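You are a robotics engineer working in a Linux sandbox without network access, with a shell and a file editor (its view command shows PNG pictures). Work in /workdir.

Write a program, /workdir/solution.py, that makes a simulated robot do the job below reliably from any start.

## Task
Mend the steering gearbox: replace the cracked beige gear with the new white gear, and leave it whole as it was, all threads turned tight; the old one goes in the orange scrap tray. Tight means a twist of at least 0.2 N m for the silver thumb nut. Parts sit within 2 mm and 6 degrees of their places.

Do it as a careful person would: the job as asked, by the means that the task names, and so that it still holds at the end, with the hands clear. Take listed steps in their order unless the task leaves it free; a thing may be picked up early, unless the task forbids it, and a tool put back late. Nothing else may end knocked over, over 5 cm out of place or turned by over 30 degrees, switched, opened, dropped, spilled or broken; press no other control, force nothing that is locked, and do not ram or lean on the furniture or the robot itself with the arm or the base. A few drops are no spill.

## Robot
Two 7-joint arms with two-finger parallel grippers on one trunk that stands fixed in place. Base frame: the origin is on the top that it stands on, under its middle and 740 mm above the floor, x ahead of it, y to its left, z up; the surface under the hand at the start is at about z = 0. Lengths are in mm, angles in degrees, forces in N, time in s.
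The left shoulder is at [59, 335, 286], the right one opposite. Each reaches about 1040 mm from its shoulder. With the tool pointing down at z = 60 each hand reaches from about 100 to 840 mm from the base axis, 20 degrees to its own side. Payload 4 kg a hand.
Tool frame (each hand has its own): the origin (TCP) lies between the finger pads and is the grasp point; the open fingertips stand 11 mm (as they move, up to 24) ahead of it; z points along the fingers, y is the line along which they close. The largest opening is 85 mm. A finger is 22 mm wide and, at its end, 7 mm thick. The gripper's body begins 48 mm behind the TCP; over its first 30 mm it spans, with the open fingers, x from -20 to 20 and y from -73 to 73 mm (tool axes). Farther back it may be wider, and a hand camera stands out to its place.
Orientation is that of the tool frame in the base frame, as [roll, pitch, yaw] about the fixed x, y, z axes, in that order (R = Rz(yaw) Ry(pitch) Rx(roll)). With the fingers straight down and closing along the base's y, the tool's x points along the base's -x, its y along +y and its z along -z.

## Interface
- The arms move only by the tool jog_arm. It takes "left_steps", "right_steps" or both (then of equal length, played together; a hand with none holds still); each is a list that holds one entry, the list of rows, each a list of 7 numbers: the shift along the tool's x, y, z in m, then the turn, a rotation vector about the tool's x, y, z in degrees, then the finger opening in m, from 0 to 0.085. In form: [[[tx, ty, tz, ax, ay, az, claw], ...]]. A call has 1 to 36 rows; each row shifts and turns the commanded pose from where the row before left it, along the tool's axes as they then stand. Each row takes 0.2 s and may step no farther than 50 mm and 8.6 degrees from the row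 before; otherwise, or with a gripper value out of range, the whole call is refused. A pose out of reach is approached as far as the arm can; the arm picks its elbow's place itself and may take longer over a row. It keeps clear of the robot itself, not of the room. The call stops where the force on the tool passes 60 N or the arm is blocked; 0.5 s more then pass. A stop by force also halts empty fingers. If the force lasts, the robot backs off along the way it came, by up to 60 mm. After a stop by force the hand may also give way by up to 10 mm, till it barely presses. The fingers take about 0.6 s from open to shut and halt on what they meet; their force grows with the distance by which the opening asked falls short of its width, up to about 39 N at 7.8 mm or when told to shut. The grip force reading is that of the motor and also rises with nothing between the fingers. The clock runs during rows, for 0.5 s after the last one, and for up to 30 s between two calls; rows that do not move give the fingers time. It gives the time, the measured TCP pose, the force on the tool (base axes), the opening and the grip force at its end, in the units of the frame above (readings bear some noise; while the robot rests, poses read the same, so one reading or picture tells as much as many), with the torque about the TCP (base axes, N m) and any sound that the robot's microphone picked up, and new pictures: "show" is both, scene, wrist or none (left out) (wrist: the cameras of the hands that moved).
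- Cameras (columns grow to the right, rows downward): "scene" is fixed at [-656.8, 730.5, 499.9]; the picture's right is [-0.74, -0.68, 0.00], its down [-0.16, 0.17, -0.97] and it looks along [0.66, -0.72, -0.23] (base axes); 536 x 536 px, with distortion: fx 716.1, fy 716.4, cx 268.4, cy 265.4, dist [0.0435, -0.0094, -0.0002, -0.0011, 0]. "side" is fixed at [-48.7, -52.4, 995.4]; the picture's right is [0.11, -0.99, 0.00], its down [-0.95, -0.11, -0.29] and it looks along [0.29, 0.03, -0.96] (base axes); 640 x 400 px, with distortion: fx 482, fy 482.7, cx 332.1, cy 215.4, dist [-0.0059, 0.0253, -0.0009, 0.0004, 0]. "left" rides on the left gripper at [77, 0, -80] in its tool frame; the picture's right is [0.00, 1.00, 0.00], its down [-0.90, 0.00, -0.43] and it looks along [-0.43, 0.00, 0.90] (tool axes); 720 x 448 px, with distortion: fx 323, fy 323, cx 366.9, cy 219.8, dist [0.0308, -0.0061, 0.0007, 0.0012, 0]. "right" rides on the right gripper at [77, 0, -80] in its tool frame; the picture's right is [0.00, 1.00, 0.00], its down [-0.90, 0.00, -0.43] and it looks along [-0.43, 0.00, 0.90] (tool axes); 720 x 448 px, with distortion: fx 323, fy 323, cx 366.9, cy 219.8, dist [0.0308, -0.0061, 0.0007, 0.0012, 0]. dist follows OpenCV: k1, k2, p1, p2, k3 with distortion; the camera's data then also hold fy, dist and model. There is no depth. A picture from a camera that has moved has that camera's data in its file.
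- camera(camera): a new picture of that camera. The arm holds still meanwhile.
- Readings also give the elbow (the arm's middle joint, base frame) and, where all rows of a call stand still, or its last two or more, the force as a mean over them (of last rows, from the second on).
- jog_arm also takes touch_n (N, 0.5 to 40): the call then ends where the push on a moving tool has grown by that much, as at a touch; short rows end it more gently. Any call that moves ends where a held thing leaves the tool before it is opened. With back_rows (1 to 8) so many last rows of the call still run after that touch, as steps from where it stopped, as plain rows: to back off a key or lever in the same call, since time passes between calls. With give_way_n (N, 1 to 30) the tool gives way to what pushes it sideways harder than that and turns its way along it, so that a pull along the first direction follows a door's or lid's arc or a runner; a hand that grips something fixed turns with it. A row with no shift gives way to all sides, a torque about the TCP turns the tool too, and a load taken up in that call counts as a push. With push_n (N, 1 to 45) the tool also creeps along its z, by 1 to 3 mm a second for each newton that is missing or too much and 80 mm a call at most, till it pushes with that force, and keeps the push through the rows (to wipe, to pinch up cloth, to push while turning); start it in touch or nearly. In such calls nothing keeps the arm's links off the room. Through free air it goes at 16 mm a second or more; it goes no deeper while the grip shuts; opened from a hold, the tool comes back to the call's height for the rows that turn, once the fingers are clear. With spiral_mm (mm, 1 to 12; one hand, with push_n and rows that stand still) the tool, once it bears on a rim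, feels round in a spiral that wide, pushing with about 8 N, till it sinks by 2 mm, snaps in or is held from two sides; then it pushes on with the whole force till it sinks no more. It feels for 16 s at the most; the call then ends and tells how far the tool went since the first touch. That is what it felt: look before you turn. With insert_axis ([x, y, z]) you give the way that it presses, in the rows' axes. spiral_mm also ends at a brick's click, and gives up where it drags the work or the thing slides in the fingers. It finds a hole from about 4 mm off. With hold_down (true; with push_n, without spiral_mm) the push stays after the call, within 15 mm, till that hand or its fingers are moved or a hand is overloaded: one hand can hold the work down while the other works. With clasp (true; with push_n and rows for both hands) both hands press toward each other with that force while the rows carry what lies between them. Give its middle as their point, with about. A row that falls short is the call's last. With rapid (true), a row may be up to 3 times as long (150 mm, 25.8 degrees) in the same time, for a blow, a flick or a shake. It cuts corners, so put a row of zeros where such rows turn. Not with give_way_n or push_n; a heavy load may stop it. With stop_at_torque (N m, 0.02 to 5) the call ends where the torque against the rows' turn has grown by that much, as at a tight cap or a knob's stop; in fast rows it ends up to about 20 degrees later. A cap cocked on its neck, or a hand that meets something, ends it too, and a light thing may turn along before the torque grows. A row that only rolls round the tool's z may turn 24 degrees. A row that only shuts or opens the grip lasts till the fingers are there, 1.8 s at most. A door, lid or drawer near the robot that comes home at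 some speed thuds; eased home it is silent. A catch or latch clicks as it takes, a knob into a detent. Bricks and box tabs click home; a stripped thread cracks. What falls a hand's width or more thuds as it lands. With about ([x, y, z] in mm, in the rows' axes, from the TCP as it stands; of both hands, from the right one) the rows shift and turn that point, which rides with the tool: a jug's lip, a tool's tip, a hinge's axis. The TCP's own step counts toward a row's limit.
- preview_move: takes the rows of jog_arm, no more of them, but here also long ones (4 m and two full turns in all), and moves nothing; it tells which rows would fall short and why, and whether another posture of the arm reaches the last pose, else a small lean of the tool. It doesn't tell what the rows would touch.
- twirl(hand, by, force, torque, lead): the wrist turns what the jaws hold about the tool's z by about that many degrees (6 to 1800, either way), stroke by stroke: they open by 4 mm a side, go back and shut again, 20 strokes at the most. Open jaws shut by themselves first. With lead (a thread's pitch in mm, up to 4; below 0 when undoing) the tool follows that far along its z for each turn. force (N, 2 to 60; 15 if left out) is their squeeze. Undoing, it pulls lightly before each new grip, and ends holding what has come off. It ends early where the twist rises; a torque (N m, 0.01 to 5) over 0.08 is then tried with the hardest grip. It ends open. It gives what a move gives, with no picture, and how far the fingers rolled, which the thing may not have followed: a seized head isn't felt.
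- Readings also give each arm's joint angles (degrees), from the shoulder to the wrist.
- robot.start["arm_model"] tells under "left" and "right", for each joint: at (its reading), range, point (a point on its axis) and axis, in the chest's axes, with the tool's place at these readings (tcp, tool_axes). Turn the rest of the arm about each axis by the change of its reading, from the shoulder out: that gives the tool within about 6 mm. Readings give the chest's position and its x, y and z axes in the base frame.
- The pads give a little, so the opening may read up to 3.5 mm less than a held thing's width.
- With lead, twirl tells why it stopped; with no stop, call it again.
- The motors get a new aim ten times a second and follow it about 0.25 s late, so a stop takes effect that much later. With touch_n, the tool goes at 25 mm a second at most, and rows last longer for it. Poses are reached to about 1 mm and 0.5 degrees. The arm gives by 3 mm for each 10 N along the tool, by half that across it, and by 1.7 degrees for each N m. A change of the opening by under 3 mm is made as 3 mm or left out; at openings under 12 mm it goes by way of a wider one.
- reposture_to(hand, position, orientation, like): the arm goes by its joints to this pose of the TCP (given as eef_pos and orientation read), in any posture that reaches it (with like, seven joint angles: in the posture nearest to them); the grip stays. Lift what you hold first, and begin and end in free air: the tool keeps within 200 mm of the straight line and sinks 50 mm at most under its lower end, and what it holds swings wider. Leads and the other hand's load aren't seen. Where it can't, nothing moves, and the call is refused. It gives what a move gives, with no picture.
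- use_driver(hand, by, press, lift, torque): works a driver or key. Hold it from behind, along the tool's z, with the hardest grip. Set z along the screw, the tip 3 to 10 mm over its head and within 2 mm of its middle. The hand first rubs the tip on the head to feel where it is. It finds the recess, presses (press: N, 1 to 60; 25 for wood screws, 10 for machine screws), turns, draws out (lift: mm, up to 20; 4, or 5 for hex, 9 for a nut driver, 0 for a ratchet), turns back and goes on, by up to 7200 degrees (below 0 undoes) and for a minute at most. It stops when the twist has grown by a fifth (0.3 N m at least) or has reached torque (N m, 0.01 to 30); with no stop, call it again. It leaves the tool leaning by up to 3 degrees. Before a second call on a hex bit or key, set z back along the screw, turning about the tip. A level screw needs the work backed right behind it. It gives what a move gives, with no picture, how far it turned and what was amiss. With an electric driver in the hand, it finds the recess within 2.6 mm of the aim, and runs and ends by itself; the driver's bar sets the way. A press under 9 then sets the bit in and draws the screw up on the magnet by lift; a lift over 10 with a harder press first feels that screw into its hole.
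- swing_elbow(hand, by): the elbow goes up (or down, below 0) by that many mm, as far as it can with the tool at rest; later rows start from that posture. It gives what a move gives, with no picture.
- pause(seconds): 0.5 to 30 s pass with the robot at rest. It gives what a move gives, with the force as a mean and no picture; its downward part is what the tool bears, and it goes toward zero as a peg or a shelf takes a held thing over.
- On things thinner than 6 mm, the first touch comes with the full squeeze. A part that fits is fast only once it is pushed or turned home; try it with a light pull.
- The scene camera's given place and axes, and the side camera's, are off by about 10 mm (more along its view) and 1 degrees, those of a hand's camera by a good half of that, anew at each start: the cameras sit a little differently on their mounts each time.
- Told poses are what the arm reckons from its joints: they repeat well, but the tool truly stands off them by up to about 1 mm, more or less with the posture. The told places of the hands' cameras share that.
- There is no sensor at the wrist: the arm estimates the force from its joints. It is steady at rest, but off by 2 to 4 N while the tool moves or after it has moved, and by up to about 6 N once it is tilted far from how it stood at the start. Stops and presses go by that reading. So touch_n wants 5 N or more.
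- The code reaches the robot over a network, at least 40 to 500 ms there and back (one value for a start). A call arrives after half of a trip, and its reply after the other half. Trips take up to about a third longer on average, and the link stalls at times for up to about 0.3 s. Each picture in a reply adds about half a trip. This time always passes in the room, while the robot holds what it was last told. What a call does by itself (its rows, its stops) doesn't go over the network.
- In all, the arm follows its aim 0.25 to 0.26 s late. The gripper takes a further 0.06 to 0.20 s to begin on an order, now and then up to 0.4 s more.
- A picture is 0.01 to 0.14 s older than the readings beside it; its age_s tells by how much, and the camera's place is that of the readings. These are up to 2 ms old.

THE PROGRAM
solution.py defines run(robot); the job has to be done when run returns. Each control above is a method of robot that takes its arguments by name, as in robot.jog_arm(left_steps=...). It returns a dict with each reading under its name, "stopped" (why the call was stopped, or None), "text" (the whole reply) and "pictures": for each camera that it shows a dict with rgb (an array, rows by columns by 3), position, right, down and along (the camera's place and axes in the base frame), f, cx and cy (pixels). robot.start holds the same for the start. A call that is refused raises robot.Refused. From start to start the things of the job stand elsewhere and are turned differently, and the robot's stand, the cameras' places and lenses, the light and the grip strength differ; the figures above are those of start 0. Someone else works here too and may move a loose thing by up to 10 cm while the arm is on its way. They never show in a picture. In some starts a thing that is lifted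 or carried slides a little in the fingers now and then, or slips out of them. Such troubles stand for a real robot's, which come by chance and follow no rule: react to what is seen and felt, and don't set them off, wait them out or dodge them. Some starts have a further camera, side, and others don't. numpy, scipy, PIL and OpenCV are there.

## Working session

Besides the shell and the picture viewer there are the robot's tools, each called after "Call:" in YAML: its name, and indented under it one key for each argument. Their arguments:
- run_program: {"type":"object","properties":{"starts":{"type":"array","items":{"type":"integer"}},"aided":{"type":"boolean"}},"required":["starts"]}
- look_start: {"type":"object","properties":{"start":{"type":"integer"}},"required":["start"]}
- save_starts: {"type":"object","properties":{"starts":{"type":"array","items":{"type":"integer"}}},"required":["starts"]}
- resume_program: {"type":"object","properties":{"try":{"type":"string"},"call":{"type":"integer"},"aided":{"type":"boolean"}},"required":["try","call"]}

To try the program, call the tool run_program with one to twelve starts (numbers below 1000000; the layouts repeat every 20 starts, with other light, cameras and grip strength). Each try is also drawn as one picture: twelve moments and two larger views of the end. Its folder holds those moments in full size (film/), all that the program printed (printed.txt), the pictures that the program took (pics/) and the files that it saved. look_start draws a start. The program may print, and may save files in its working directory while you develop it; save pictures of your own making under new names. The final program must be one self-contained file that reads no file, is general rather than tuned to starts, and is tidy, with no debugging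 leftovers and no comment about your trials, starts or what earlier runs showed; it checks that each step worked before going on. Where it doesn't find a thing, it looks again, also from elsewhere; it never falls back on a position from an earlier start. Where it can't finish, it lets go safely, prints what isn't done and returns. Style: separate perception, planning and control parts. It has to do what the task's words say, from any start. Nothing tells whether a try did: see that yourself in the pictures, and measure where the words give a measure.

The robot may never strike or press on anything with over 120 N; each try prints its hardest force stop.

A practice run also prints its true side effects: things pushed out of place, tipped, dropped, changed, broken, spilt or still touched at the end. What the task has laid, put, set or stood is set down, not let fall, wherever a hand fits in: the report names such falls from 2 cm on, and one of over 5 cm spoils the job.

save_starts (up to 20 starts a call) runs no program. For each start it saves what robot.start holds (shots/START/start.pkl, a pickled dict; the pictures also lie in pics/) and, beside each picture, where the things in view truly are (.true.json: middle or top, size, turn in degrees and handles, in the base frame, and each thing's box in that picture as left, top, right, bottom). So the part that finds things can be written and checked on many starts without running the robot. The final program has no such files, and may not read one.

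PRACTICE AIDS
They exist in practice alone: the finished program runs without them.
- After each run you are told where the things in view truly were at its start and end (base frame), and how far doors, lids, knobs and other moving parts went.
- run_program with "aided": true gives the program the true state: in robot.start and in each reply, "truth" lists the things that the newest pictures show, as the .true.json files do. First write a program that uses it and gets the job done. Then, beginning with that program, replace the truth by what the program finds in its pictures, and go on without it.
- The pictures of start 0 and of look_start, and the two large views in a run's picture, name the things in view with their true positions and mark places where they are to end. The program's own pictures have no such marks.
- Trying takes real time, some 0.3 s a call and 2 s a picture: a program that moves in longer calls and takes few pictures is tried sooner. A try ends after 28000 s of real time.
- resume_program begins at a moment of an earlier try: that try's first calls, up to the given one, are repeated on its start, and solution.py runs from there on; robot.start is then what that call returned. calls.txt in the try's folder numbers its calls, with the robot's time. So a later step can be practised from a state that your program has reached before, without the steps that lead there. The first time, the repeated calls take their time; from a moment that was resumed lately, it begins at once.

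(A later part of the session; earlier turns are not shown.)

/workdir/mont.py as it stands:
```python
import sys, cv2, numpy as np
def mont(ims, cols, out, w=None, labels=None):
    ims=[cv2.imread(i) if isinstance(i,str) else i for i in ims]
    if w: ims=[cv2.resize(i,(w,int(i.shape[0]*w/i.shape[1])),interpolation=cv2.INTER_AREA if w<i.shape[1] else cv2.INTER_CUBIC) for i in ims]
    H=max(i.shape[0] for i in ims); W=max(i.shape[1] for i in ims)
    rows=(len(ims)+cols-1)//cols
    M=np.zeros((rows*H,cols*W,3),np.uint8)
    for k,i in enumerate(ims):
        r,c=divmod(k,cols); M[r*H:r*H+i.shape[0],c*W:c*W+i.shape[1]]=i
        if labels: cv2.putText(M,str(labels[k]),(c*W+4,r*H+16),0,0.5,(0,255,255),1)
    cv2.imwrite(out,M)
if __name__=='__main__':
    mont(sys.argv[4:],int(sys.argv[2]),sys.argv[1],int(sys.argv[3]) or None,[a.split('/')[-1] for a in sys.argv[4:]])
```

View /workdir/v/a.png

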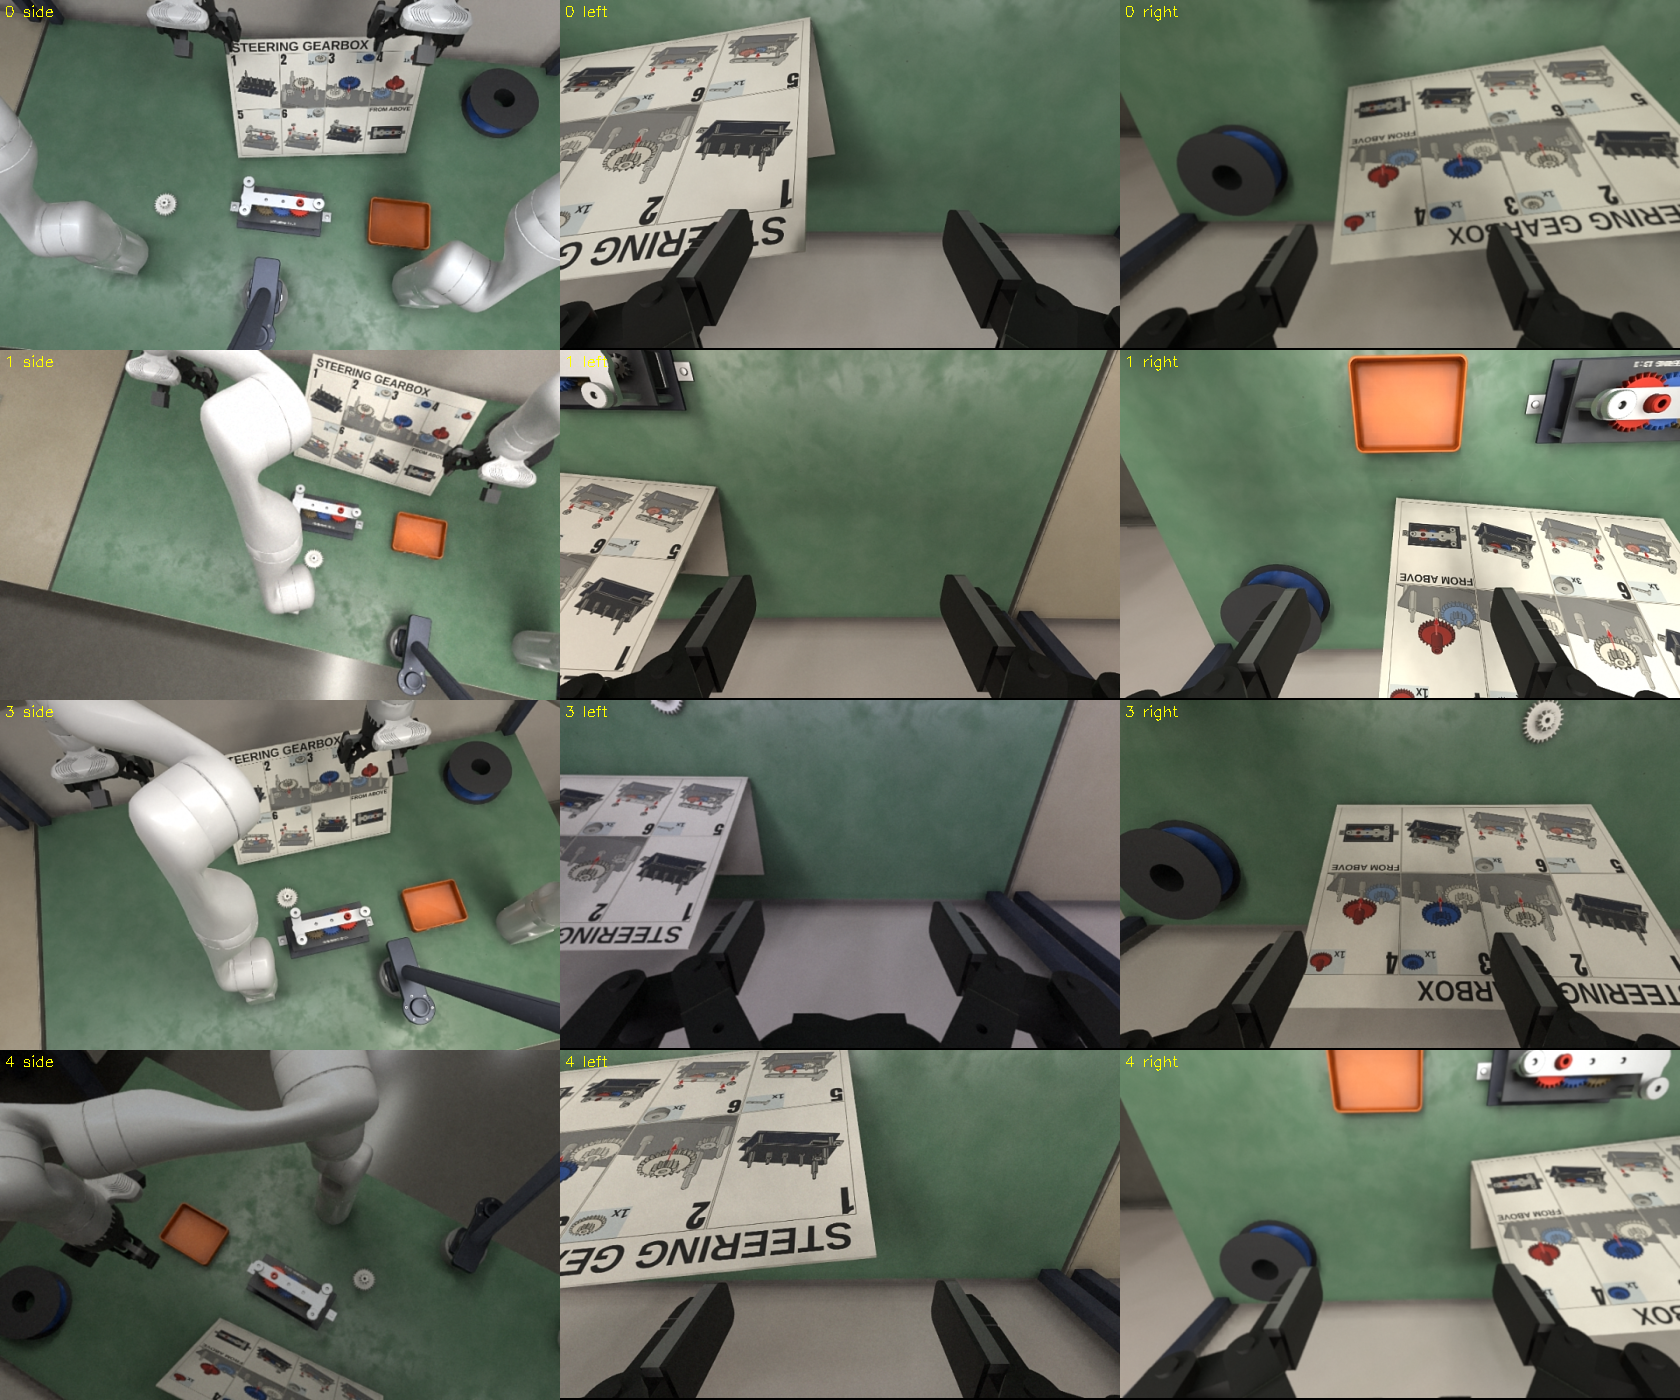

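View /workdir/v/b.png

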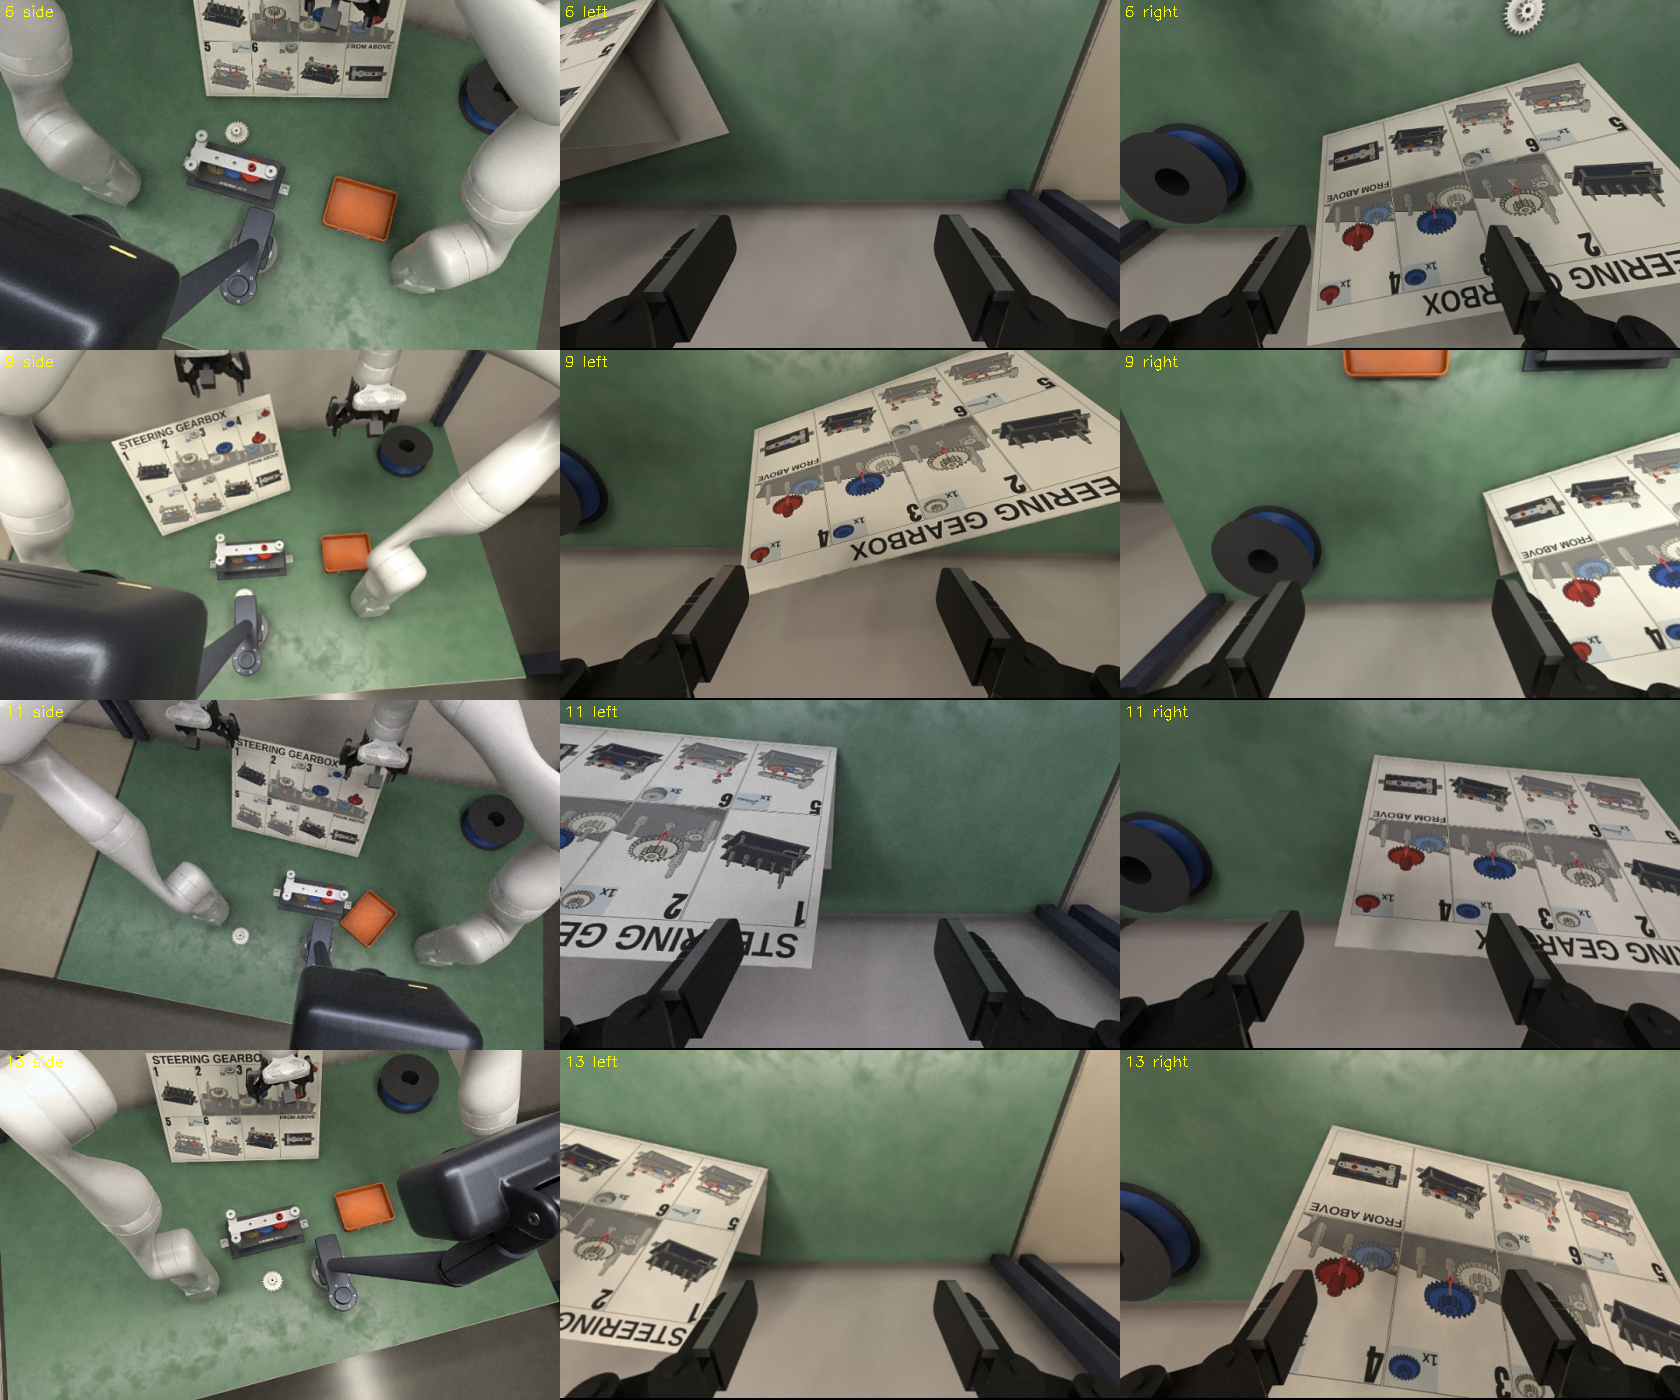

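```bash
cd /workdir; python3 - <<'E'
import pickle,numpy as np
from scipy.spatial.transform import Rotation as Rot
for s in range(20):
    d=pickle.load(open(f'shots/{s}/start.pkl','rb'))
    o=[]
    for h in ('left','right'):
        p=d['pictures'][h]; R=Rot.from_euler('xyz',d[h+'_orientation'],degrees=True).as_matrix()
        o.append(f"{np.round(R.T@(np.array(p['position'])-d[h+'_eef_pos']),0)} {np.round(R.T@np.array(p['along']),2)} f{p['f']} {p['cx']} {p['cy']} w{d[h+'_gripper_width']}")
    print(s,*o)
print(d.keys()); print(d['pictures']['left'].keys()); print(d['arm_model']['left'])
E
```

```text
0 [ 76.  -0. -80.] [-0.43 -0.    0.9 ] f323.0 366.9 219.8 w85.2 [ 77.   0. -79.] [-0.43 -0.    0.9 ] f323.0 366.9 219.8 w85.2
1 [ 77.  -1. -80.] [-0.43 -0.    0.9 ] f323.0 366.9 219.8 w85.2 [ 77.   1. -79.] [-0.43 -0.    0.9 ] f323.0 366.9 219.8 w85.2
2 [ 76.  -0. -80.] [-0.43  0.    0.9 ] f323.0 366.9 219.8 w85.2 [ 78.   1. -79.] [-0.43 -0.    0.9 ] f323.0 366.9 219.8 w85.2
3 [ 78.  -1. -79.] [-0.43  0.    0.9 ] f323.0 366.9 219.8 w85.2 [ 77.   1. -79.] [-0.43 -0.    0.9 ] f323.0 366.9 219.8 w85.2
4 [ 77.   1. -80.] [-0.43  0.    0.9 ] f323.0 366.9 219.8 w85.2 [ 77.  -1. -79.] [-0.43 -0.    0.9 ] f323.0 366.9 219.8 w85.2
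5 [ 77.   1. -80.] [-0.43 -0.    0.9 ] f323.0 366.9 219.8 w85.1 [ 77.  -1. -79.] [-0.43 -0.    0.9 ] f323.0 366.9 219.8 w85.1
6 [ 77.  -1. -80.] [-0.43 -0.    0.9 ] f323.0 366.9 219.8 w85.2 [ 76.   1. -79.] [-0.43 -0.    0.9 ] f323.0 366.9 219.8 w85.2
7 [ 77.   1. -80.] [-0.43  0.    0.9 ] f323.0 366.9 219.8 w85.1 [ 77.  -1. -79.] [-0.43 -0.    0.9 ] f323.0 366.9 219.8 w85.1
8 [ 77.   0. -80.] [-0.43 -0.    0.9 ] f323.0 366.9 219.8 w85.3 [ 78.  -1. -79.] [-0.43  0.    0.9 ] f323.0 366.9 219.8 w85.3
9 [ 76.  -0. -80.] [-0.43 -0.    0.9 ] f323.0 366.9 219.8 w85.2 [ 77.   1. -80.] [-0.43 -0.    0.9 ] f323.0 366.9 219.8 w85.2
10 [ 78.   0. -80.] [-0.43 -0.    0.9 ] f323.0 366.9 219.8 w85.2 [ 76.   0. -79.] [-0.43 -0.    0.9 ] f323.0 366.9 219.8 w85.2
11 [ 76.   0. -80.] [-0.43 -0.    0.9 ] f323.0 366.9 219.8 w85.2 [ 78.  -0. -79.] [-0.43  0.    0.9 ] f323.0 366.9 219.8 w85.2
12 [ 77.  -1. -80.] [-0.43 -0.    0.9 ] f323.0 366.9 219.8 w85.3 [ 77.   1. -79.] [-0.43 -0.    0.9 ] f323.0 366.9 219.8 w85.3
13 [ 76.   1. -80.] [-0.43 -0.    0.9 ] f323.0 366.9 219.8 w85.2 [ 78.  -0. -79.] [-0.43 -0.    0.9 ] f323.0 366.9 219.8 w85.2
14 [ 76.   0. -80.] [-0.43  0.    0.9 ] f323.0 366.9 219.8 w85.3 [ 78.  -1. -79.] [-0.43  0.    0.9 ] f323.0 366.9 219.8 w85.3
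15 [ 77.   0. -80.] [-0.43 -0.    0.9 ] f323.0 366.9 219.8 w85.1 [ 76.   0. -79.] [-0.43  0.    0.9 ] f323.0 366.9 219.8 w85.1
16 [ 77.  -1. -80.] [-0.43  0.    0.9 ] f323.0 366.9 219.8 w85.1 [ 76.   0. -79.] [-0.43  0.    0.9 ] f323.0 366.9 219.8 w85.1
17 [ 77.  -1. -80.] [-0.43 -0.    0.9 ] f323.0 366.9 219.8 w85.1 [ 77.   1. -79.] [-0.43  0.    0.9 ] f323.0 366.9 219.8 w85.1
18 [ 77.   1. -80.] [-0.43  0.    0.9 ] f323.0 366.9 219.8 w85.1 [ 78.  -1. -79.] [-0.43  0.    0.9 ] f323.0 366.9 219.8 w85.1
19 [ 78.   0. -80.] [-0.43  0.    0.9 ] f323.0 366.9 219.8 w85.1 [ 76.  -0. -79.] [-0.43 -0.    0.9 ] f323.0 366.9 219.8 w85.1
dict_keys(['stopped', 'text', 't', 'left_eef_pos', 'left_orientation', 'left_ft_force', 'left_wrist_torque', 'left_gripper_width', 'left_grip_force', 'left_joint angles', 'left_elbow', 'right_eef_pos', 'right_orientation', 'right_ft_force', 'right_wrist_torque', 'right_gripper_width', 'right_grip_force', 'right_joint angles', 'right_elbow', 'chest position', 'chest axes', 'pictures', 'arm_model'])
dict_keys(['position', 'right', 'down', 'along', 'f', 'cx', 'cy', 'fy', 'dist', 'model', 'age_s', 'rgb'])
{'at': [15.66, 34.36, -25.1, 56.19, 13.86, 92.02, 143.7], 'range': [[-175.0, 175.0], [-126.0, 126.0], [-175.0, 175.0], [2.0, 145.0], [-175.0, 175.0], [-117.0, 117.0], [-175.0, 175.0]], 'point': [[60.0, 330.0, -128.3], [61.5, 335.2, 0.0], [177.5, 309.3, 173.7], [288.1, 272.3, 348.9], [452.3, 144.0, 357.6], [537.5, 81.1, 361.3], [537.3, 81.1, 193.9]], 'axis': [[0.0, 0.0, -1.0], [0.2699, 0.9629, 0.0], [0.5435, -0.1524, 0.8255], [0.5816, 0.7775, -0.2394], [0.8054, -0.5918, 0.0347], [0.5921, 0.8059, 0.0001], [-0.0004, 0.0004, -1.0]], 'slides': [False, False, False, False, False, False, False], 'tcp': [537.3, 81.1, 51.8], 'tool_axes': [[-1.0, 0.0001, 0.0004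], [0.0001, 1.0, 0.0004], [-0.0004, 0.0004, -1.0]]}
```

```bash
cd /workdir; df -h . | tail -1; python3 - <<'E'
import pickle,cv2,numpy as np
from mont import mont
ims=[];lab=[]
for s in range(20):
    d=pickle.load(open(f'shots/{s}/start.pkl','rb'))
    o=[]
    for h,b in (('left',330),('right',-330)):
        p=d[h+'_eef_pos']; az=np.degrees(np.arctan2(p[1]-b,p[0]-60))
        o.append(f"{h} az{az:.0f} z{p[2]:.0f} q{np.round(d[h+'_joint angles']).astype(int).tolist()} ez{d[h+'_elbow'][2]:.0f}")
    print(s,*o)
    if s<12: ims.append(d['pictures']['scene']['rgb'][...,::-1].copy()); lab.append(f"{s} {np.round(d['pictures']['scene']['position'])}")
mont(ims,4,'v/a.png',450,lab)
E
```

```text
/dev/vda        252G  1.6G   80G   2% /
0 left az-25 z306 q[-11, 21, -50, 89, 16, 78, 139] ez681 right az20 z378 q[-28, 18, -65, 83, 16, 89, 144] ez689
1 left az40 z341 q[-24, 21, 26, 75, -9, 86, -131] ez676 right az47 z297 q[46, 22, 0, 82, 0, 77, 133] ez677
2 left az28 z364 q[4, 10, 40, 87, -6, 85, -144] ez700 right az52 z320 q[54, 28, 4, 68, -2, 85, 129] ez659
3 left az25 z382 q[7, 10, 40, 84, -6, 88, -147] ez699 right az48 z356 q[48, 21, 1, 71, 0, 88, 133] ez678
4 left az-36 z316 q[29, 43, -19, 42, 13, 96, 138] ez593 right az-32 z381 q[-1, 16, 44, 78, -11, 91, -136] ez688
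5 left az22 z326 q[-1, 4, 23, 99, -2, 77, -156] ez706 right az46 z358 q[46, 20, 0, 73, 0, 87, 134] ez681
6 left az17 z327 q[30, 20, 67, 90, -19, 83, -142] ez679 right az42 z341 q[36, 15, -7, 82, 2, 82, 136] ez692
7 left az-26 z295 q[4, 19, -31, 89, 10, 75, 144] ez685 right az11 z383 q[115, -26, 72, 94, 25, 94, 138] ez667
8 left az26 z337 q[-1, 18, 36, 82, -11, 83, -144] ez684 right az48 z272 q[46, 24, -2, 83, 1, 73, 132] ez671
9 left az-38 z392 q[35, 28, -6, 54, 3, 98, 140] ez657 right az9 z350 q[114, -32, 68, 101, 29, 92, 132] ez648
10 left az15 z338 q[32, 8, 56, 95, -7, 80, -156] ez701 right az48 z345 q[48, 22, 1, 72, 0, 86, 133] ez676
11 left az3 z327 q[-60, 32, -92, 94, 32, 88, 146] ez644 right az43 z356 q[42, 16, -1, 78, 0, 86, 137] ez690
12 left az-40 z391 q[28, 13, -16, 76, 4, 91, 137] ez696 right az7 z316 q[-41, 32, -78, 87, 32, 86, 142] ez644
13 left az25 z376 q[0, 8, 30, 86, -4, 87, -150] ez702 right az49 z272 q[48, 25, -1, 81, 0, 74, 131] ez667
14 left az-26 z298 q[-1, 20, -38, 89, 12, 76, 142] ez683 right az20 z376 q[-27, 16, -62, 84, 14, 89, 145] ez691
15 left az-26 z335 q[3, 17, -30, 84, 8, 82, 146] ez689 right az22 z338 q[-17, 18, -53, 87, 14, 82, 144] ez689
16 left az-38 z343 q[24, 11, -17, 88, 3, 81, 139] ez699 right az9 z346 q[115, -32, 69, 101, 29, 91, 131] ez647
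17 left az-32 z336 q[17, 23, -23, 74, 9, 84, 140] ez675 right az10 z321 q[-35, 34, -77, 84, 33, 88, 139] ez638
18 left az-41 z395 q[33, 33, -18, 47, 10, 102, 134] ez641 right az-30 z366 q[-10, 3, 21, 93, -1, 84, -148] ez706
19 left az-28 z338 q[16, 34, -25, 56, 14, 92, 144] ez635 right az-12 z348 q[37, 26, 77, 84, -25, 90, -141] ez661
```

View /workdir/v/a.png

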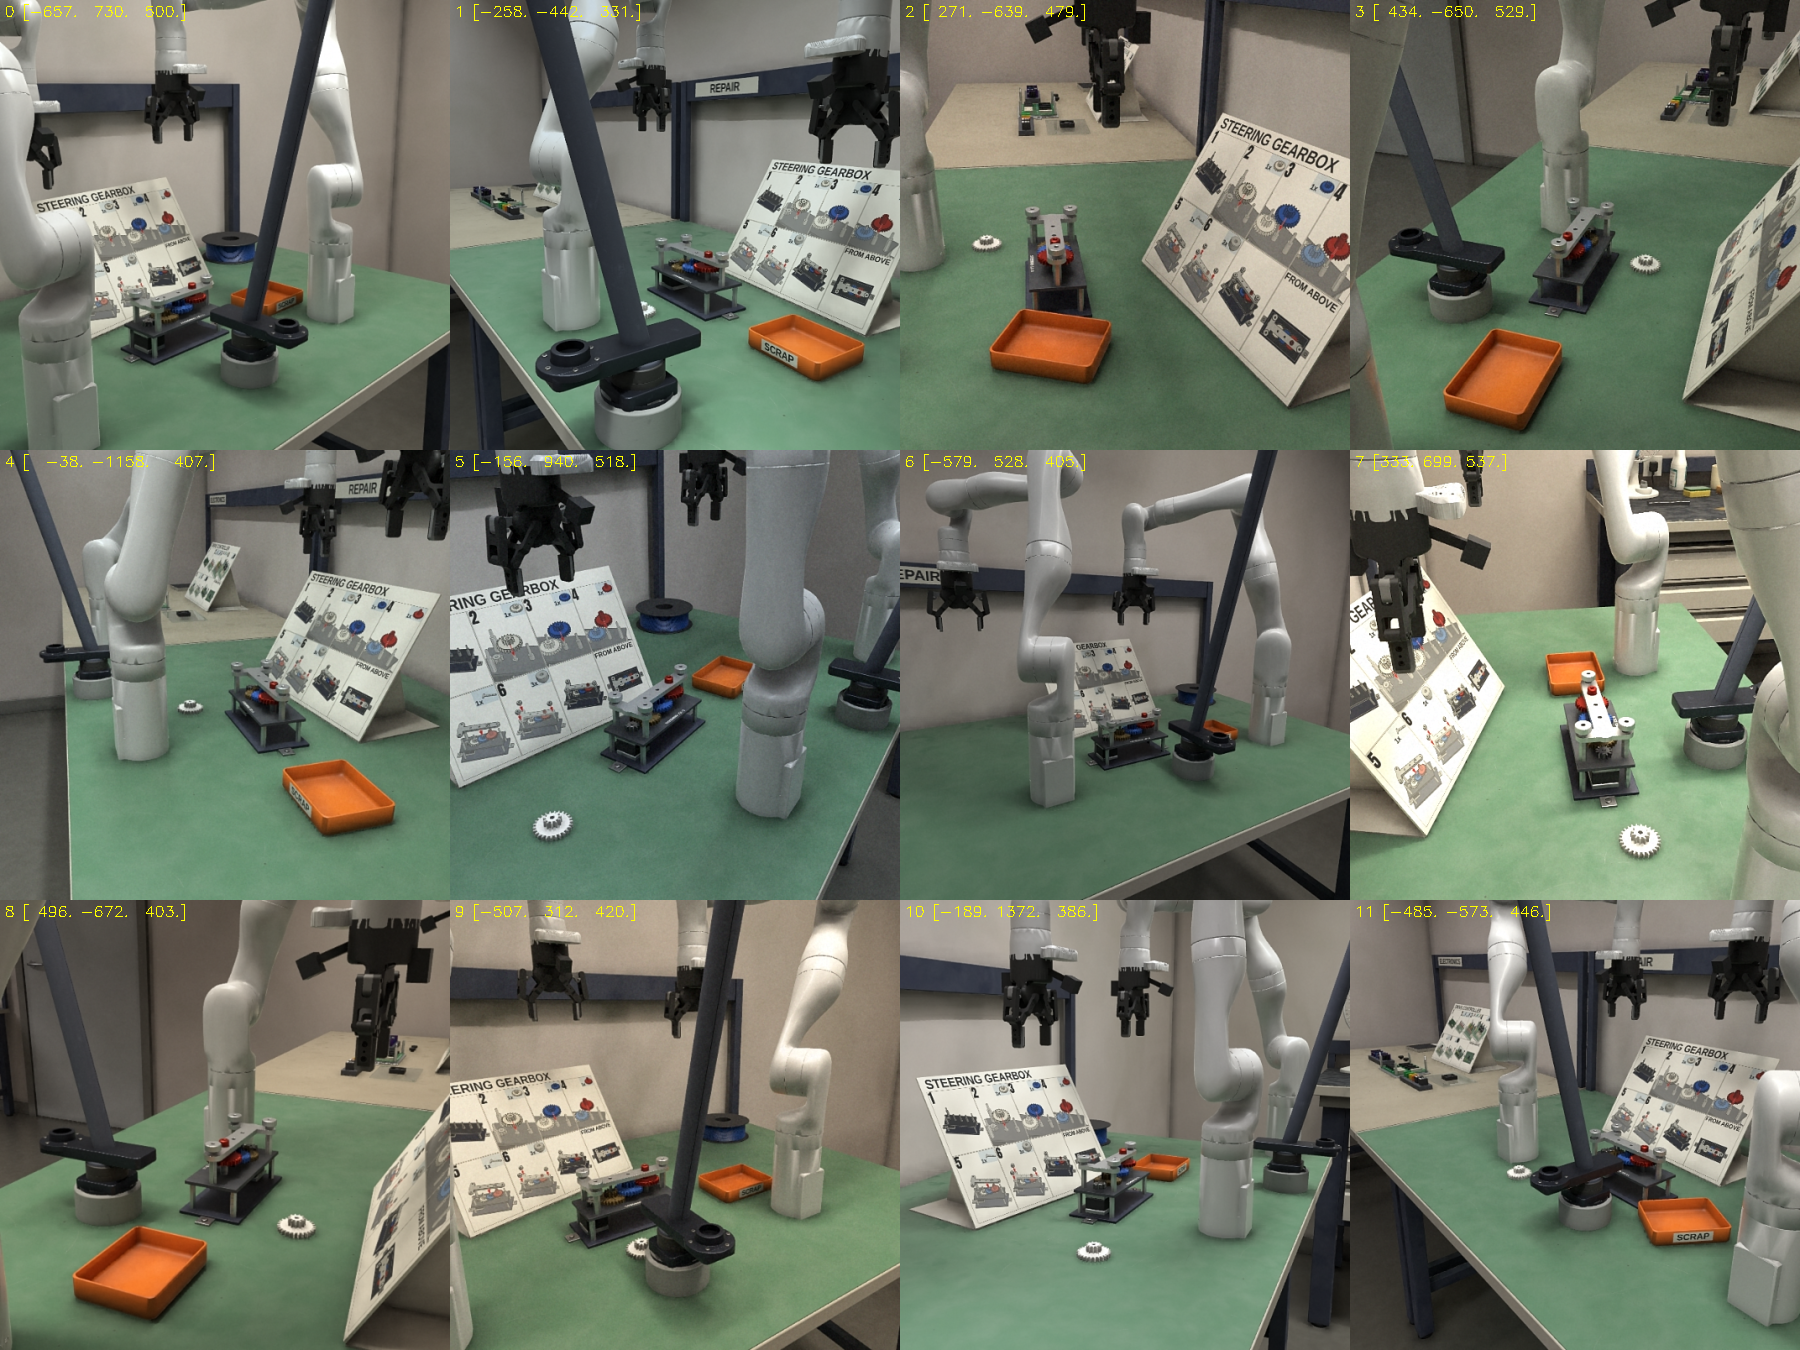

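```bash
mkdir -p /workdir/src && cd /workdir/src && cat > p0_model.py <<'E'
"""Mend the steering gearbox.

The thumb nuts, the bridge plate and the red and blue gears come off and are laid on the
mat, the cracked gear goes in the scrap tray, and the gearbox is built up again round the
new gear.

Lengths are in mm and angles in degrees, in the base frame. A hand's pose is the vector
[x, y, z, heading, lean]: heading is the bearing of the tool's x (the camera's side), and
lean tilts the fingers from straight down toward that side, about their closing line.
"""
from dataclasses import dataclass, field

import cv2
import numpy as np
from scipy import ndimage, optimize
from scipy.spatial.transform import Rotation


# ======================================================================================
# The robot and the parts
# ======================================================================================

HANDS = ("left", "right")
SIDE = {"left": 1, "right": -1}
SHOULDER = {hand: np.array([60.0, 330.0 * SIDE[hand], 286.0]) for hand in HANDS}
UPPER_ARM, FOREARM, WRIST_TO_TCP = 421.0, 314.0, 310.0
CAMERA_IN_TOOL = np.array([77.0, 0.0, -80.0])
WIDE_OPEN = 85.0

# Along (u) and across (v) the gearbox, from the middle of the bridge; +u is its T end.
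STUDS = ((77.0, 32.0), (77.0, -32.0), (-79.0, 0.0))
INPUT_SHAFT, MIDDLE_SHAFT, OUTPUT_SHAFT = (35.65, 0.0), (-1.7, 0.0), (-39.0, 0.0)
STUD_TOP = 112.0
WHEEL_TEETH, PINION_TEETH = 26, 11
THREAD_PITCH, THREAD_TURNS = 1.0, 6.0
TRAY_SIZE, TRAY_RIM, TRAY_FLOOR = (140.0, 110.0), 30.0, 4.0


@dataclass(frozen=True)
class Kind:
    """The shape of a part, what marks it in a picture, and how it is gripped."""
    colour: str
    height: float
    outline: tuple          # strokes (from, to, radius) that cover it, seen from above
    marks: tuple            # circles (place, radii) on its top face
    width: float            # between the fingers
    opening: float          # of the fingers on their way to it
    grip_height: float      # of the TCP over its foot
    grip_at: float = 0.0    # of the TCP along its u
    grip_turns: tuple = ()  # headings, from its yaw, with a firm grip; any, if empty
    teeth: tuple = ()       # rings (number, radius, height) of teeth

    @property
    def radius(self):
        return max(np.hypot(*end) + r for a, b, r in self.outline for end in (a, b))


MIDDLE = (0.0, 0.0)
WHEEL, PINION = (WHEEL_TEETH, 26.0, 8.0), (PINION_TEETH, 11.3, 20.0)


def double_gear(colour):
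    """A wheel under a pinion. It is gripped with a pinion tooth square to a finger."""
    turns = tuple(90.0 + np.arange(2 * PINION_TEETH) * 180.0 / PINION_TEETH)
    return Kind(colour, 20.0, ((MIDDLE, MIDDLE, 28.0),), ((MIDDLE, (3.3,)),),
                25.7, 38.0, 33.5, grip_turns=turns, teeth=(WHEEL, PINION))


NUT = Kind("white", 16.0, ((MIDDLE, MIDDLE, 12.5),), ((MIDDLE, (12.2, 3.4)),),
           24.6, 35.0, 27.5)
OUTPUT_GEAR = Kind("red", 34.0, ((MIDDLE, MIDDLE, 28.0),), ((MIDDLE, (7.5, 3.3)),),
                   16.1, 30.0, 41.0, teeth=(WHEEL,))
BRIDGE = Kind("white", 8.0, (((-77.0, 0.0), (77.0, 0.0), 14.0), (STUDS[0], STUDS[1], 11.0)),
              tuple((place, (3.7,)) for place in STUDS + (INPUT_SHAFT, MIDDLE_SHAFT))
              + ((OUTPUT_SHAFT, (8.7,)),),
              28.1, 44.0, 24.8, grip_at=15.0, grip_turns=(0.0, 180.0))


@dataclass
class Place:
    """Where a thing stands: the middle of its foot, and the bearing of its u.

    A gear's u passes through a gap of its wheel and a tooth of its pinion."""
    foot: np.ndarray
    yaw: float = 0.0

    def point(self, uv, height=0.0):
        return self.foot + np.append(turned(uv, self.yaw), height)


@dataclass(eq=False)
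class Part:
    name: str
    kind: Kind
    seat_uv: tuple          # its place in the gearbox
    seat_height: float
    seated: bool = True
    place: Place = None     # where it was last seen or put, when out of the gearbox
    seat_yaw: float = 0.0   # from the gearbox's u

    def seat(self, gearbox):
        return Place(gearbox.point(self.seat_uv, self.seat_height), gearbox.yaw + self.seat_yaw)


class Trouble(Exception):
    """A step did not work out."""


def wrap(angle, period=360.0):
    return (angle + period / 2) % period - period / 2


def bearing(vector):
    return np.degrees(np.arctan2(vector[..., 1], vector[..., 0]))


def turned(uv, angle):
    """The flat vectors uv, turned counter-clockwise by the angles."""
    uv = np.asarray(uv, float)
    c, s = np.cos(np.radians(angle)), np.sin(np.radians(angle))
    return np.stack([c * uv[..., 0] - s * uv[..., 1], s * uv[..., 0] + c * uv[..., 1]], -1)


def tool_axes(poses):
    """Rotation matrices of poses; their columns are the tool's x, y and z."""
    heading, lean = np.radians(poses[..., 3]), np.radians(poses[..., 4:5])
    c, s, zero = np.cos(heading), np.sin(heading), np.zeros_like(heading)
    out, down = np.stack([c, s, zero], -1), np.stack([zero, zero, zero - 1], -1)
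    return np.stack([np.cos(lean) * out - np.sin(lean) * down, np.stack([s, -c, zero], -1),
                     np.sin(lean) * out + np.cos(lean) * down], -1)


def backed_off(poses, distance):
    """The poses, drawn back along the tool."""
    poses = np.array(poses, float)
    poses[..., :3] -= distance * tool_axes(poses)[..., 2]
    return poses


def at_height(poses, z):
    poses = np.array(poses, float)
    poses[..., 2] = z
    return poses


def grid(*axes):
    """Every combination of the values, one to a row."""
    return np.stack(np.meshgrid(*axes, indexing="ij"), -1).reshape(-1, len(axes)).astype(float)


E
cd /workdir; python3 - <<'E'
import pickle
print({tuple(pickle.load(open(f'shots/{s}/start.pkl','rb'))['pictures'][c]['dist']) for s in range(20) for c in ('left','right')})
E
cat e3.py | head -60; sed -n 1,60p runs/004_start0/printed.txt | cut -c1-200
```

```text
{(np.float64(0.0308), np.float64(-0.0061), np.float64(0.0007), np.float64(0.0012), np.float64(0.0))}
def run(robot):
    d=Dev(robot)
    d.move([280,160,300],180)
    for (x,y),park in (((232,62),(300,200)),((168,62),(300,150)),((200,-94),(350,200))):
        d.move([x,y,170],150,claw=40)
        d.move([x,y,127.5],150)
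        for k in range(12):
            d.grip(0)
            d.roll(-240,-240/360)
            if k>=5:
                z=d.cmd[0][2]
                d.rel([0,0,3],still=2); 
                if d.F()[2]>-4 and d.pose()[0][2]>z+2: break
                d.rel([0,0,-3])
            d.grip(36); d.roll(240)
        d.truth('nut')
        d.rel([0,0,40]); d.roll(210)
        d.move([*park,170],180); d.move([*park,40],180); d.move([*park,20],step=1.5,touch_n=6); d.grip(40); d.move([*park,100]); d.truth('nut'); d.move([*park,170])
    d.move([220,-15,170],180,claw=85); d.shot()
    d.move([200,62,150],180); d.shot()
    d.move([200,0,150],270,claw=50); d.shot()
    d.move([200,0,116.5],270); d.grip(0); d.shot()
    d.rel([0,0,30],step=3); d.truth('bridge gear')
    d.rel([0,0,30]);
    d.move([400,330,170],270); d.move([400,330,35]); d.move([400,330,15],step=1.5,touch_n=6); d.grip(50); d.move([400,330,170]); d.truth('bridge')
    d.move([220,-15,170],180,claw=85); d.shot()
    d.move([200,-15,130],270); d.shot()
    d.move([230,-15,130],360); d.shot()
    d.move([200,-54,130],270,claw=72);
    d.move([200,-54,95],270); d.shot()
1 move [280 160 300] -> p[279.3,159.8,299.7] o[-0.1,0.3,-180.0] F[0.3,-1.3,1.0] Tz-0.06 w85.2 g0.1 q[-20,-3,-54,110,-2,72,147]  
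3 move [232  62 170] -> p[231.4,62.3,169.8] o[0.0,0.1,150.0] F[-0.1,-0.7,0.3] Tz0.03 w40.3 g0.0 q[12,22,-58,120,24,50,126]  
4 move [232.   62.  127.5] -> p[231.6,62.0,127.3] o[0.0,0.1,150.0] F[-0.7,-1.3,0.9] Tz0.07 w40.3 g0.1 q[18,27,-52,124,31,43,119]  
5 grip 0 -> p[231.4,62.1,127.6] o[0.0,0.1,150.0] F[-0.5,-2.1,0.5] Tz0.05 w24.7 g38.3 q[18,27,-52,124,31,43,119]  
9 roll -240 -> p[232.4,62.2,128.2] o[-0.3,-0.1,30.3] F[2.9,3.3,-1.7] Tz0.08 w24.7 g38.8 q[113,41,85,127,-50,60,-30]  
11 grip 36 -> p[232.3,62.1,128.1] o[-0.3,-0.1,30.7] F[-0.5,-0.7,0.1] Tz0.05 w36.5 g0.1 q[113,41,85,127,-50,60,-30]  
15 roll 240 -> p[230.6,61.6,128.7] o[0.0,0.2,150.2] F[0.2,-0.1,0.4] Tz0.0 w36.5 g0.0 q[6,48,-83,124,55,64,92]  
16 grip 0 -> p[231.1,62.2,128.6] o[-0.2,0.2,150.2] F[1.7,1.6,0.8] Tz-0.09 w24.7 g38.9 q[6,48,-83,124,55,64,92]  
19 roll -240 -> p[232.5,62.5,128.9] o[-0.4,-0.4,30.5] F[2.6,3.8,-1.4] Tz0.07 w24.7 g38.9 q[113,41,85,127,-49,60,-30]  
22 grip 36 -> p[233.7,61.8,128.8] o[-0.1,0.2,29.9] F[0.0,-0.7,0.3] Tz0.0 w36.7 g0.0 q[112,41,84,126,-49,60,-30]  
25 roll 240 -> p[232.3,61.7,129.8] o[0.0,0.0,149.9] F[-0.4,-1.2,0.4] Tz-0.04 w36.5 g0.1 q[5,48,-83,123,55,64,92]  
26 grip 0 -> p[232.0,61.9,129.3] o[0.0,0.1,149.8] F[1.1,0.5,1.4] Tz-0.02 w24.7 g38.6 q[5,48,-83,123,55,64,92]  
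30 roll -240 -> p[232.0,62.0,129.5] o[-0.3,0.0,30.1] F[1.4,1.8,-0.1] Tz-0.02 w24.7 g39.0 q[113,41,85,127,-49,60,-30]  
31 grip 36 -> p[232.0,61.8,130.6] o[-0.3,0.0,29.8] F[-0.2,-0.9,0.4] Tz-0.11 w36.5 g0.1 q[113,40,85,127,-49,60,-30]  
34 roll 240 -> p[231.8,61.5,131.1] o[0.1,0.2,149.9] F[0.1,0.4,0.6] Tz0.07 w36.5 g0.1 q[5,48,-84,123,55,64,92]  
35 grip 0 -> p[232.1,61.8,131.2] o[-0.1,0.2,149.9] F[1.6,0.9,0.8] Tz-0.05 w24.7 g39.0 q[5,48,-84,123,55,64,92]  
38 roll -240 -> p[231.6,61.9,131.6] o[-0.3,0.0,30.0] F[2.2,2.7,-2.5] Tz0.07 w24.7 g38.3 q[113,40,85,127,-48,60,-30]  
40 grip 36 -> p[231.6,61.8,131.6] o[-0.3,0.0,29.9] F[0.4,-1.0,0.2] Tz0.0 w36.5 g0.1 q[113,40,85,127,-48,60,-30]  
44 roll 240 -> p[231.6,61.7,132.5] o[0.1,0.2,149.8] F[-0.6,-0.8,0.4] Tz-0.15 w36.5 g0.1 q[5,48,-84,123,55,64,93]  
44 grip 0 -> p[231.8,62.0,132.7] o[0.0,0.2,149.9] F[0.9,-0.3,0.5] Tz-0.2 w24.7 g39.0 q[5,47,-84,123,55,64,93]  
48 roll -240 -> p[232.1,61.8,133.2] o[-0.3,0.1,30.5] F[2.4,3.7,-1.3] Tz-0.11 w24.7 g38.5 q[113,40,86,126,-48,60,-31]  
49 grip 36 -> p[232.0,61.7,133.2] o[-0.4,0.1,30.4] F[0.8,-0.2,-0.4] Tz-0.06 w35.5 g0.1 q[113,40,85,126,-48,60,-31]  
52 roll 240 -> p[232.4,61.3,134.3] o[0.4,0.1,149.7] F[-0.4,0.3,1.2] Tz-0.12 w35.5 g0.0 q[5,47,-84,123,54,64,94]  
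54 grip 0 -> p[231.8,62.2,133.1] o[0.0,0.0,149.9] F[1.4,1.8,1.2] Tz0.11 w24.7 g39.1 q[5,47,-83,123,54,64,93]  
57 roll -240 -> p[232.0,62.0,133.8] o[-0.2,-0.3,30.3] F[4.6,4.2,-4.3] Tz0.01 w24.7 g39.1 q[114,40,85,126,-48,60,-31]  
58 move [232.   62.  134.5] -> p[232.0,62.0,133.8] o[0.0,-0.3,30.3] F[4.9,0.5,-12.3] Tz0.02 w24.7 g38.6 q[114,40,85,126,-48,60,-32]  
59 move [232.   62.  131.5] -> p[232.0,61.9,133.8] o[0.0,-0.3,30.2] F[3.6,1.9,-3.9] Tz0.01 w24.7 g38.9 q[114,40,85,126,-48,60,-32]  
60 grip 36 -> p[231.9,61.8,133.8] o[-0.1,-0.3,30.2] F[1.6,0.5,0.7] Tz0.01 w36.5 g0.2 q[114,40,85,126,-48,60,-32]  
64 roll 240 -> p[232.3,61.0,134.7] o[0.1,-0.1,149.9] F[1.2,0.8,0.2] Tz-0.01 w36.5 g0.0 q[5,47,-84,123,54,64,93]  
64 grip 0 -> p[232.5,61.5,134.6] o[-0.1,-0.1,150.0] F[2.4,1.8,1.1] Tz-0.03 w24.5 g39.1 q[5,47,-84,123,54,64,93]  
68 roll -240 -> p[231.6,61.7,135.2] o[-0.2,-0.1,30.4] F[3.5,1.0,-4.6] Tz-0.07 w24.5 g39.0 q[114,40,85,126,-48,60,-32]  
69 move [232.   62.  135.2] -> p[231.5,61.7,135.2] o[-0.2,-0.2,30.4] F[4.8,-0.1,-10.4] Tz-0.05 w24.5 g39.4 q[114,40,86,126,-48,60,-32]  
70 move [232.   62.  132.2] -> p[231.5,61.7,135.2] o[-0.3,-0.3,30.4] F[3.0,1.4,-3.9] Tz-0.01 w24.5 g37.9 q[114,40,86,126,-48,60,-32]  
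71 grip 36 -> p[231.4,61.5,135.2] o[-0.4,-0.3,30.5] F[1.1,-1.6,-0.4] Tz-0.2 w36.5 g0.0 q[114,40,86,126,-48,60,-32]  
75 roll 240 -> p[232.6,61.3,135.4] o[0.3,0.2,150.1] F[0.4,-0.1,0.2] Tz0.05 w36.5 g0.1 q[5,47,-84,123,54,64,93]  
76 grip 0 -> p[232.8,61.5,135.9] o[0.1,0.3,150.2] F[0.9,-0.1,1.1] Tz0.16 w24.7 g39.0 q[5,47,-84,123,54,64,93]  
79 roll -240 -> p[231.1,61.4,136.5] o[-0.2,0.2,30.0] F[-0.5,-0.3,0.3] Tz-0.01 w24.7 g38.7 q[114,40,85,126,-47,60,-31]  
80 move [232.   62.  135.8] -> p[231.1,61.4,136.5] o[-0.1,0.1,30.0] F[-0.4,-3.3,-8.8] Tz0.01 w24.7 g38.4 q[114,40,85,126,-47,60,-32]  
81 move [232.   62.  132.8] -> p[231.1,61.3,136.5] o[-0.1,0.1,30.0] F[-2.0,-1.7,0.0] Tz0.02 w24.7 g38.7 q[114,40,85,126,-47,60,-32]  
82 grip 36 -> p[232.0,62.1,136.6] o[-0.1,0.2,30.0] F[0.5,-0.6,0.3] Tz-0.03 w35.5 g0.0 q[113,40,85,126,-47,60,-32]  
86 roll 240 -> p[232.2,61.8,137.1] o[-0.1,0.1,150.0] F[-0.4,0.3,0.9] Tz-0.02 w35.5 g0.0 q[5,47,-84,123,54,64,94]  
87 grip 0 -> p[232.1,61.9,137.1] o[-0.1,0.1,150.0] F[0.1,0.3,1.5] Tz-0.01 w24.7 g38.6 q[5,47,-84,123,54,64,94]  
90 roll -240 -> p[231.6,61.8,138.0] o[-0.4,0.0,30.2] F[2.6,3.1,-1.2] Tz0.17 w24.7 g39.0 q[114,40,86,126,-47,60,-32]  
91 move [232.   62.  136.5] -> p[231.5,61.8,138.0] o[-0.4,-0.1,30.2] F[3.5,1.4,-9.3] Tz0.2 w24.7 g38.6 q[114,40,86,126,-47,60,-32]  
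92 move [232.   62.  133.5] -> p[231.5,61.9,138.0] o[-0.5,-0.1,30.2] F[2.1,2.6,-1.4] Tz0.2 w24.7 g38.9 q[114,40,86,126,-47,60,-32]  
93 grip 36 -> p[231.4,61.6,138.0] o[-0.6,-0.2,30.1] F[0.6,0.0,0.3] Tz-0.03 w36.5 g0.0 q[114,39,86,126,-47,60,-32]  
97 roll 240 -> p[232.9,61.8,137.8] o[0.2,0.0,150.1] F[0.1,0.3,0.1] Tz0.06 w36.5 g0.3 q[4,46,-83,122,53,64,94]  
98 grip 0 -> p[231.8,62.0,138.0] o[0.1,0.0,150.2] F[-1.4,1.8,1.1] Tz0.06 w24.5 g39.1 q[5,46,-83,123,53,64,94]  
101 roll -240 -> p[231.9,61.7,139.6] o[-0.3,-0.2,30.3] F[1.4,1.1,0.2] Tz-0.04 w24.5 g38.8 q[114,40,86,126,-47,60,-32]  
102 move [232.   62.  137.2] -> p[231.7,61.8,142.5] o[-0.2,-0.2,30.0] F[0.7,-0.6,0.0] Tz-0.11 w24.5 g39.1 q[114,39,86,126,-46,61,-32]  
   TRUTH [('thumb', [168.0, 62.0, 108.0], -90.0, 0), ('thumb', [232.0, 62.0, 118.0], 153.0, 1), ('thumb', [200.0, -94.0, 108.0], -90.0, 0)]
103 move [232.   62.  177.2] -> p[231.4,61.6,182.3] o[-0.2,-0.2,29.9] F[0.1,0.0,-0.6] Tz-0.16 w24.5 g39.4 q[119,36,92,122,-40,66,-38]  
106 roll 210 -> p[231.6,62.0,182.6] o[0.2,0.1,179.9] F[-0.1,0.6,0.6] Tz0.07 w24.5 g38.9 q[10,21,-60,119,23,53,97]  
108 move [300 200 170] -> p[299.7,200.0,175.4] o[0.2,-0.1,180.0] F[1.0,-1.3,0.3] Tz-0.1 w24.5 g38.7 q[-28,17,-66,126,20,49,128]  
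109 move [300 200  40] -> p[299.8,199.7,44.9] o[0.0,-0.1,180.0] F[1.0,0.1,0.0] Tz0.04 w24.5 g38.9 q[2,33,-36,137,52,24,98]  
112 move [300 200  20] -> p[299.3,200.7,32.3] o[0.0,-0.1,180.0] F[-1.0,-0.2,2.5] Tz0.02 w24.5 g38.7 q[5,35,-31,138,56,21,94] stopped in row 11 (left hand): the force on the tool changed by as much as 
113 grip 40 -> p[300.1,199.8,32.1] o[0.0,-0.1,180.0] F[-0.3,0.1,1.6] Tz-0.01 w40.3 g0.1 q[5,35,-31,138,56,21,94]  
114 move [300 200 100] -> p[301.0,199.0,101.0] o[0.0,0.1,180.0] F[0.0,-0.8,-1.4] Tz-0.2 w40.3 g0.0 q[-11,26,-51,133,37,35,111]  
   TRUTH [('thumb', [168.0, 62.0, 108.0], -90.0, 0), ('thumb', [300.0, 200.0, 8.0], -57.0, 0), ('thumb', [200.0, -94.0, 108.0], -90.0, 0)]
115 move [300 200 170] -> p[300.2,198.9,170.2] o[0.1,0.1,180.0] F[-0.3,0.0,-0.4] Tz-0.16 w40.3 g0.1 q[-26,18,-66,127,22,48,126]  
```

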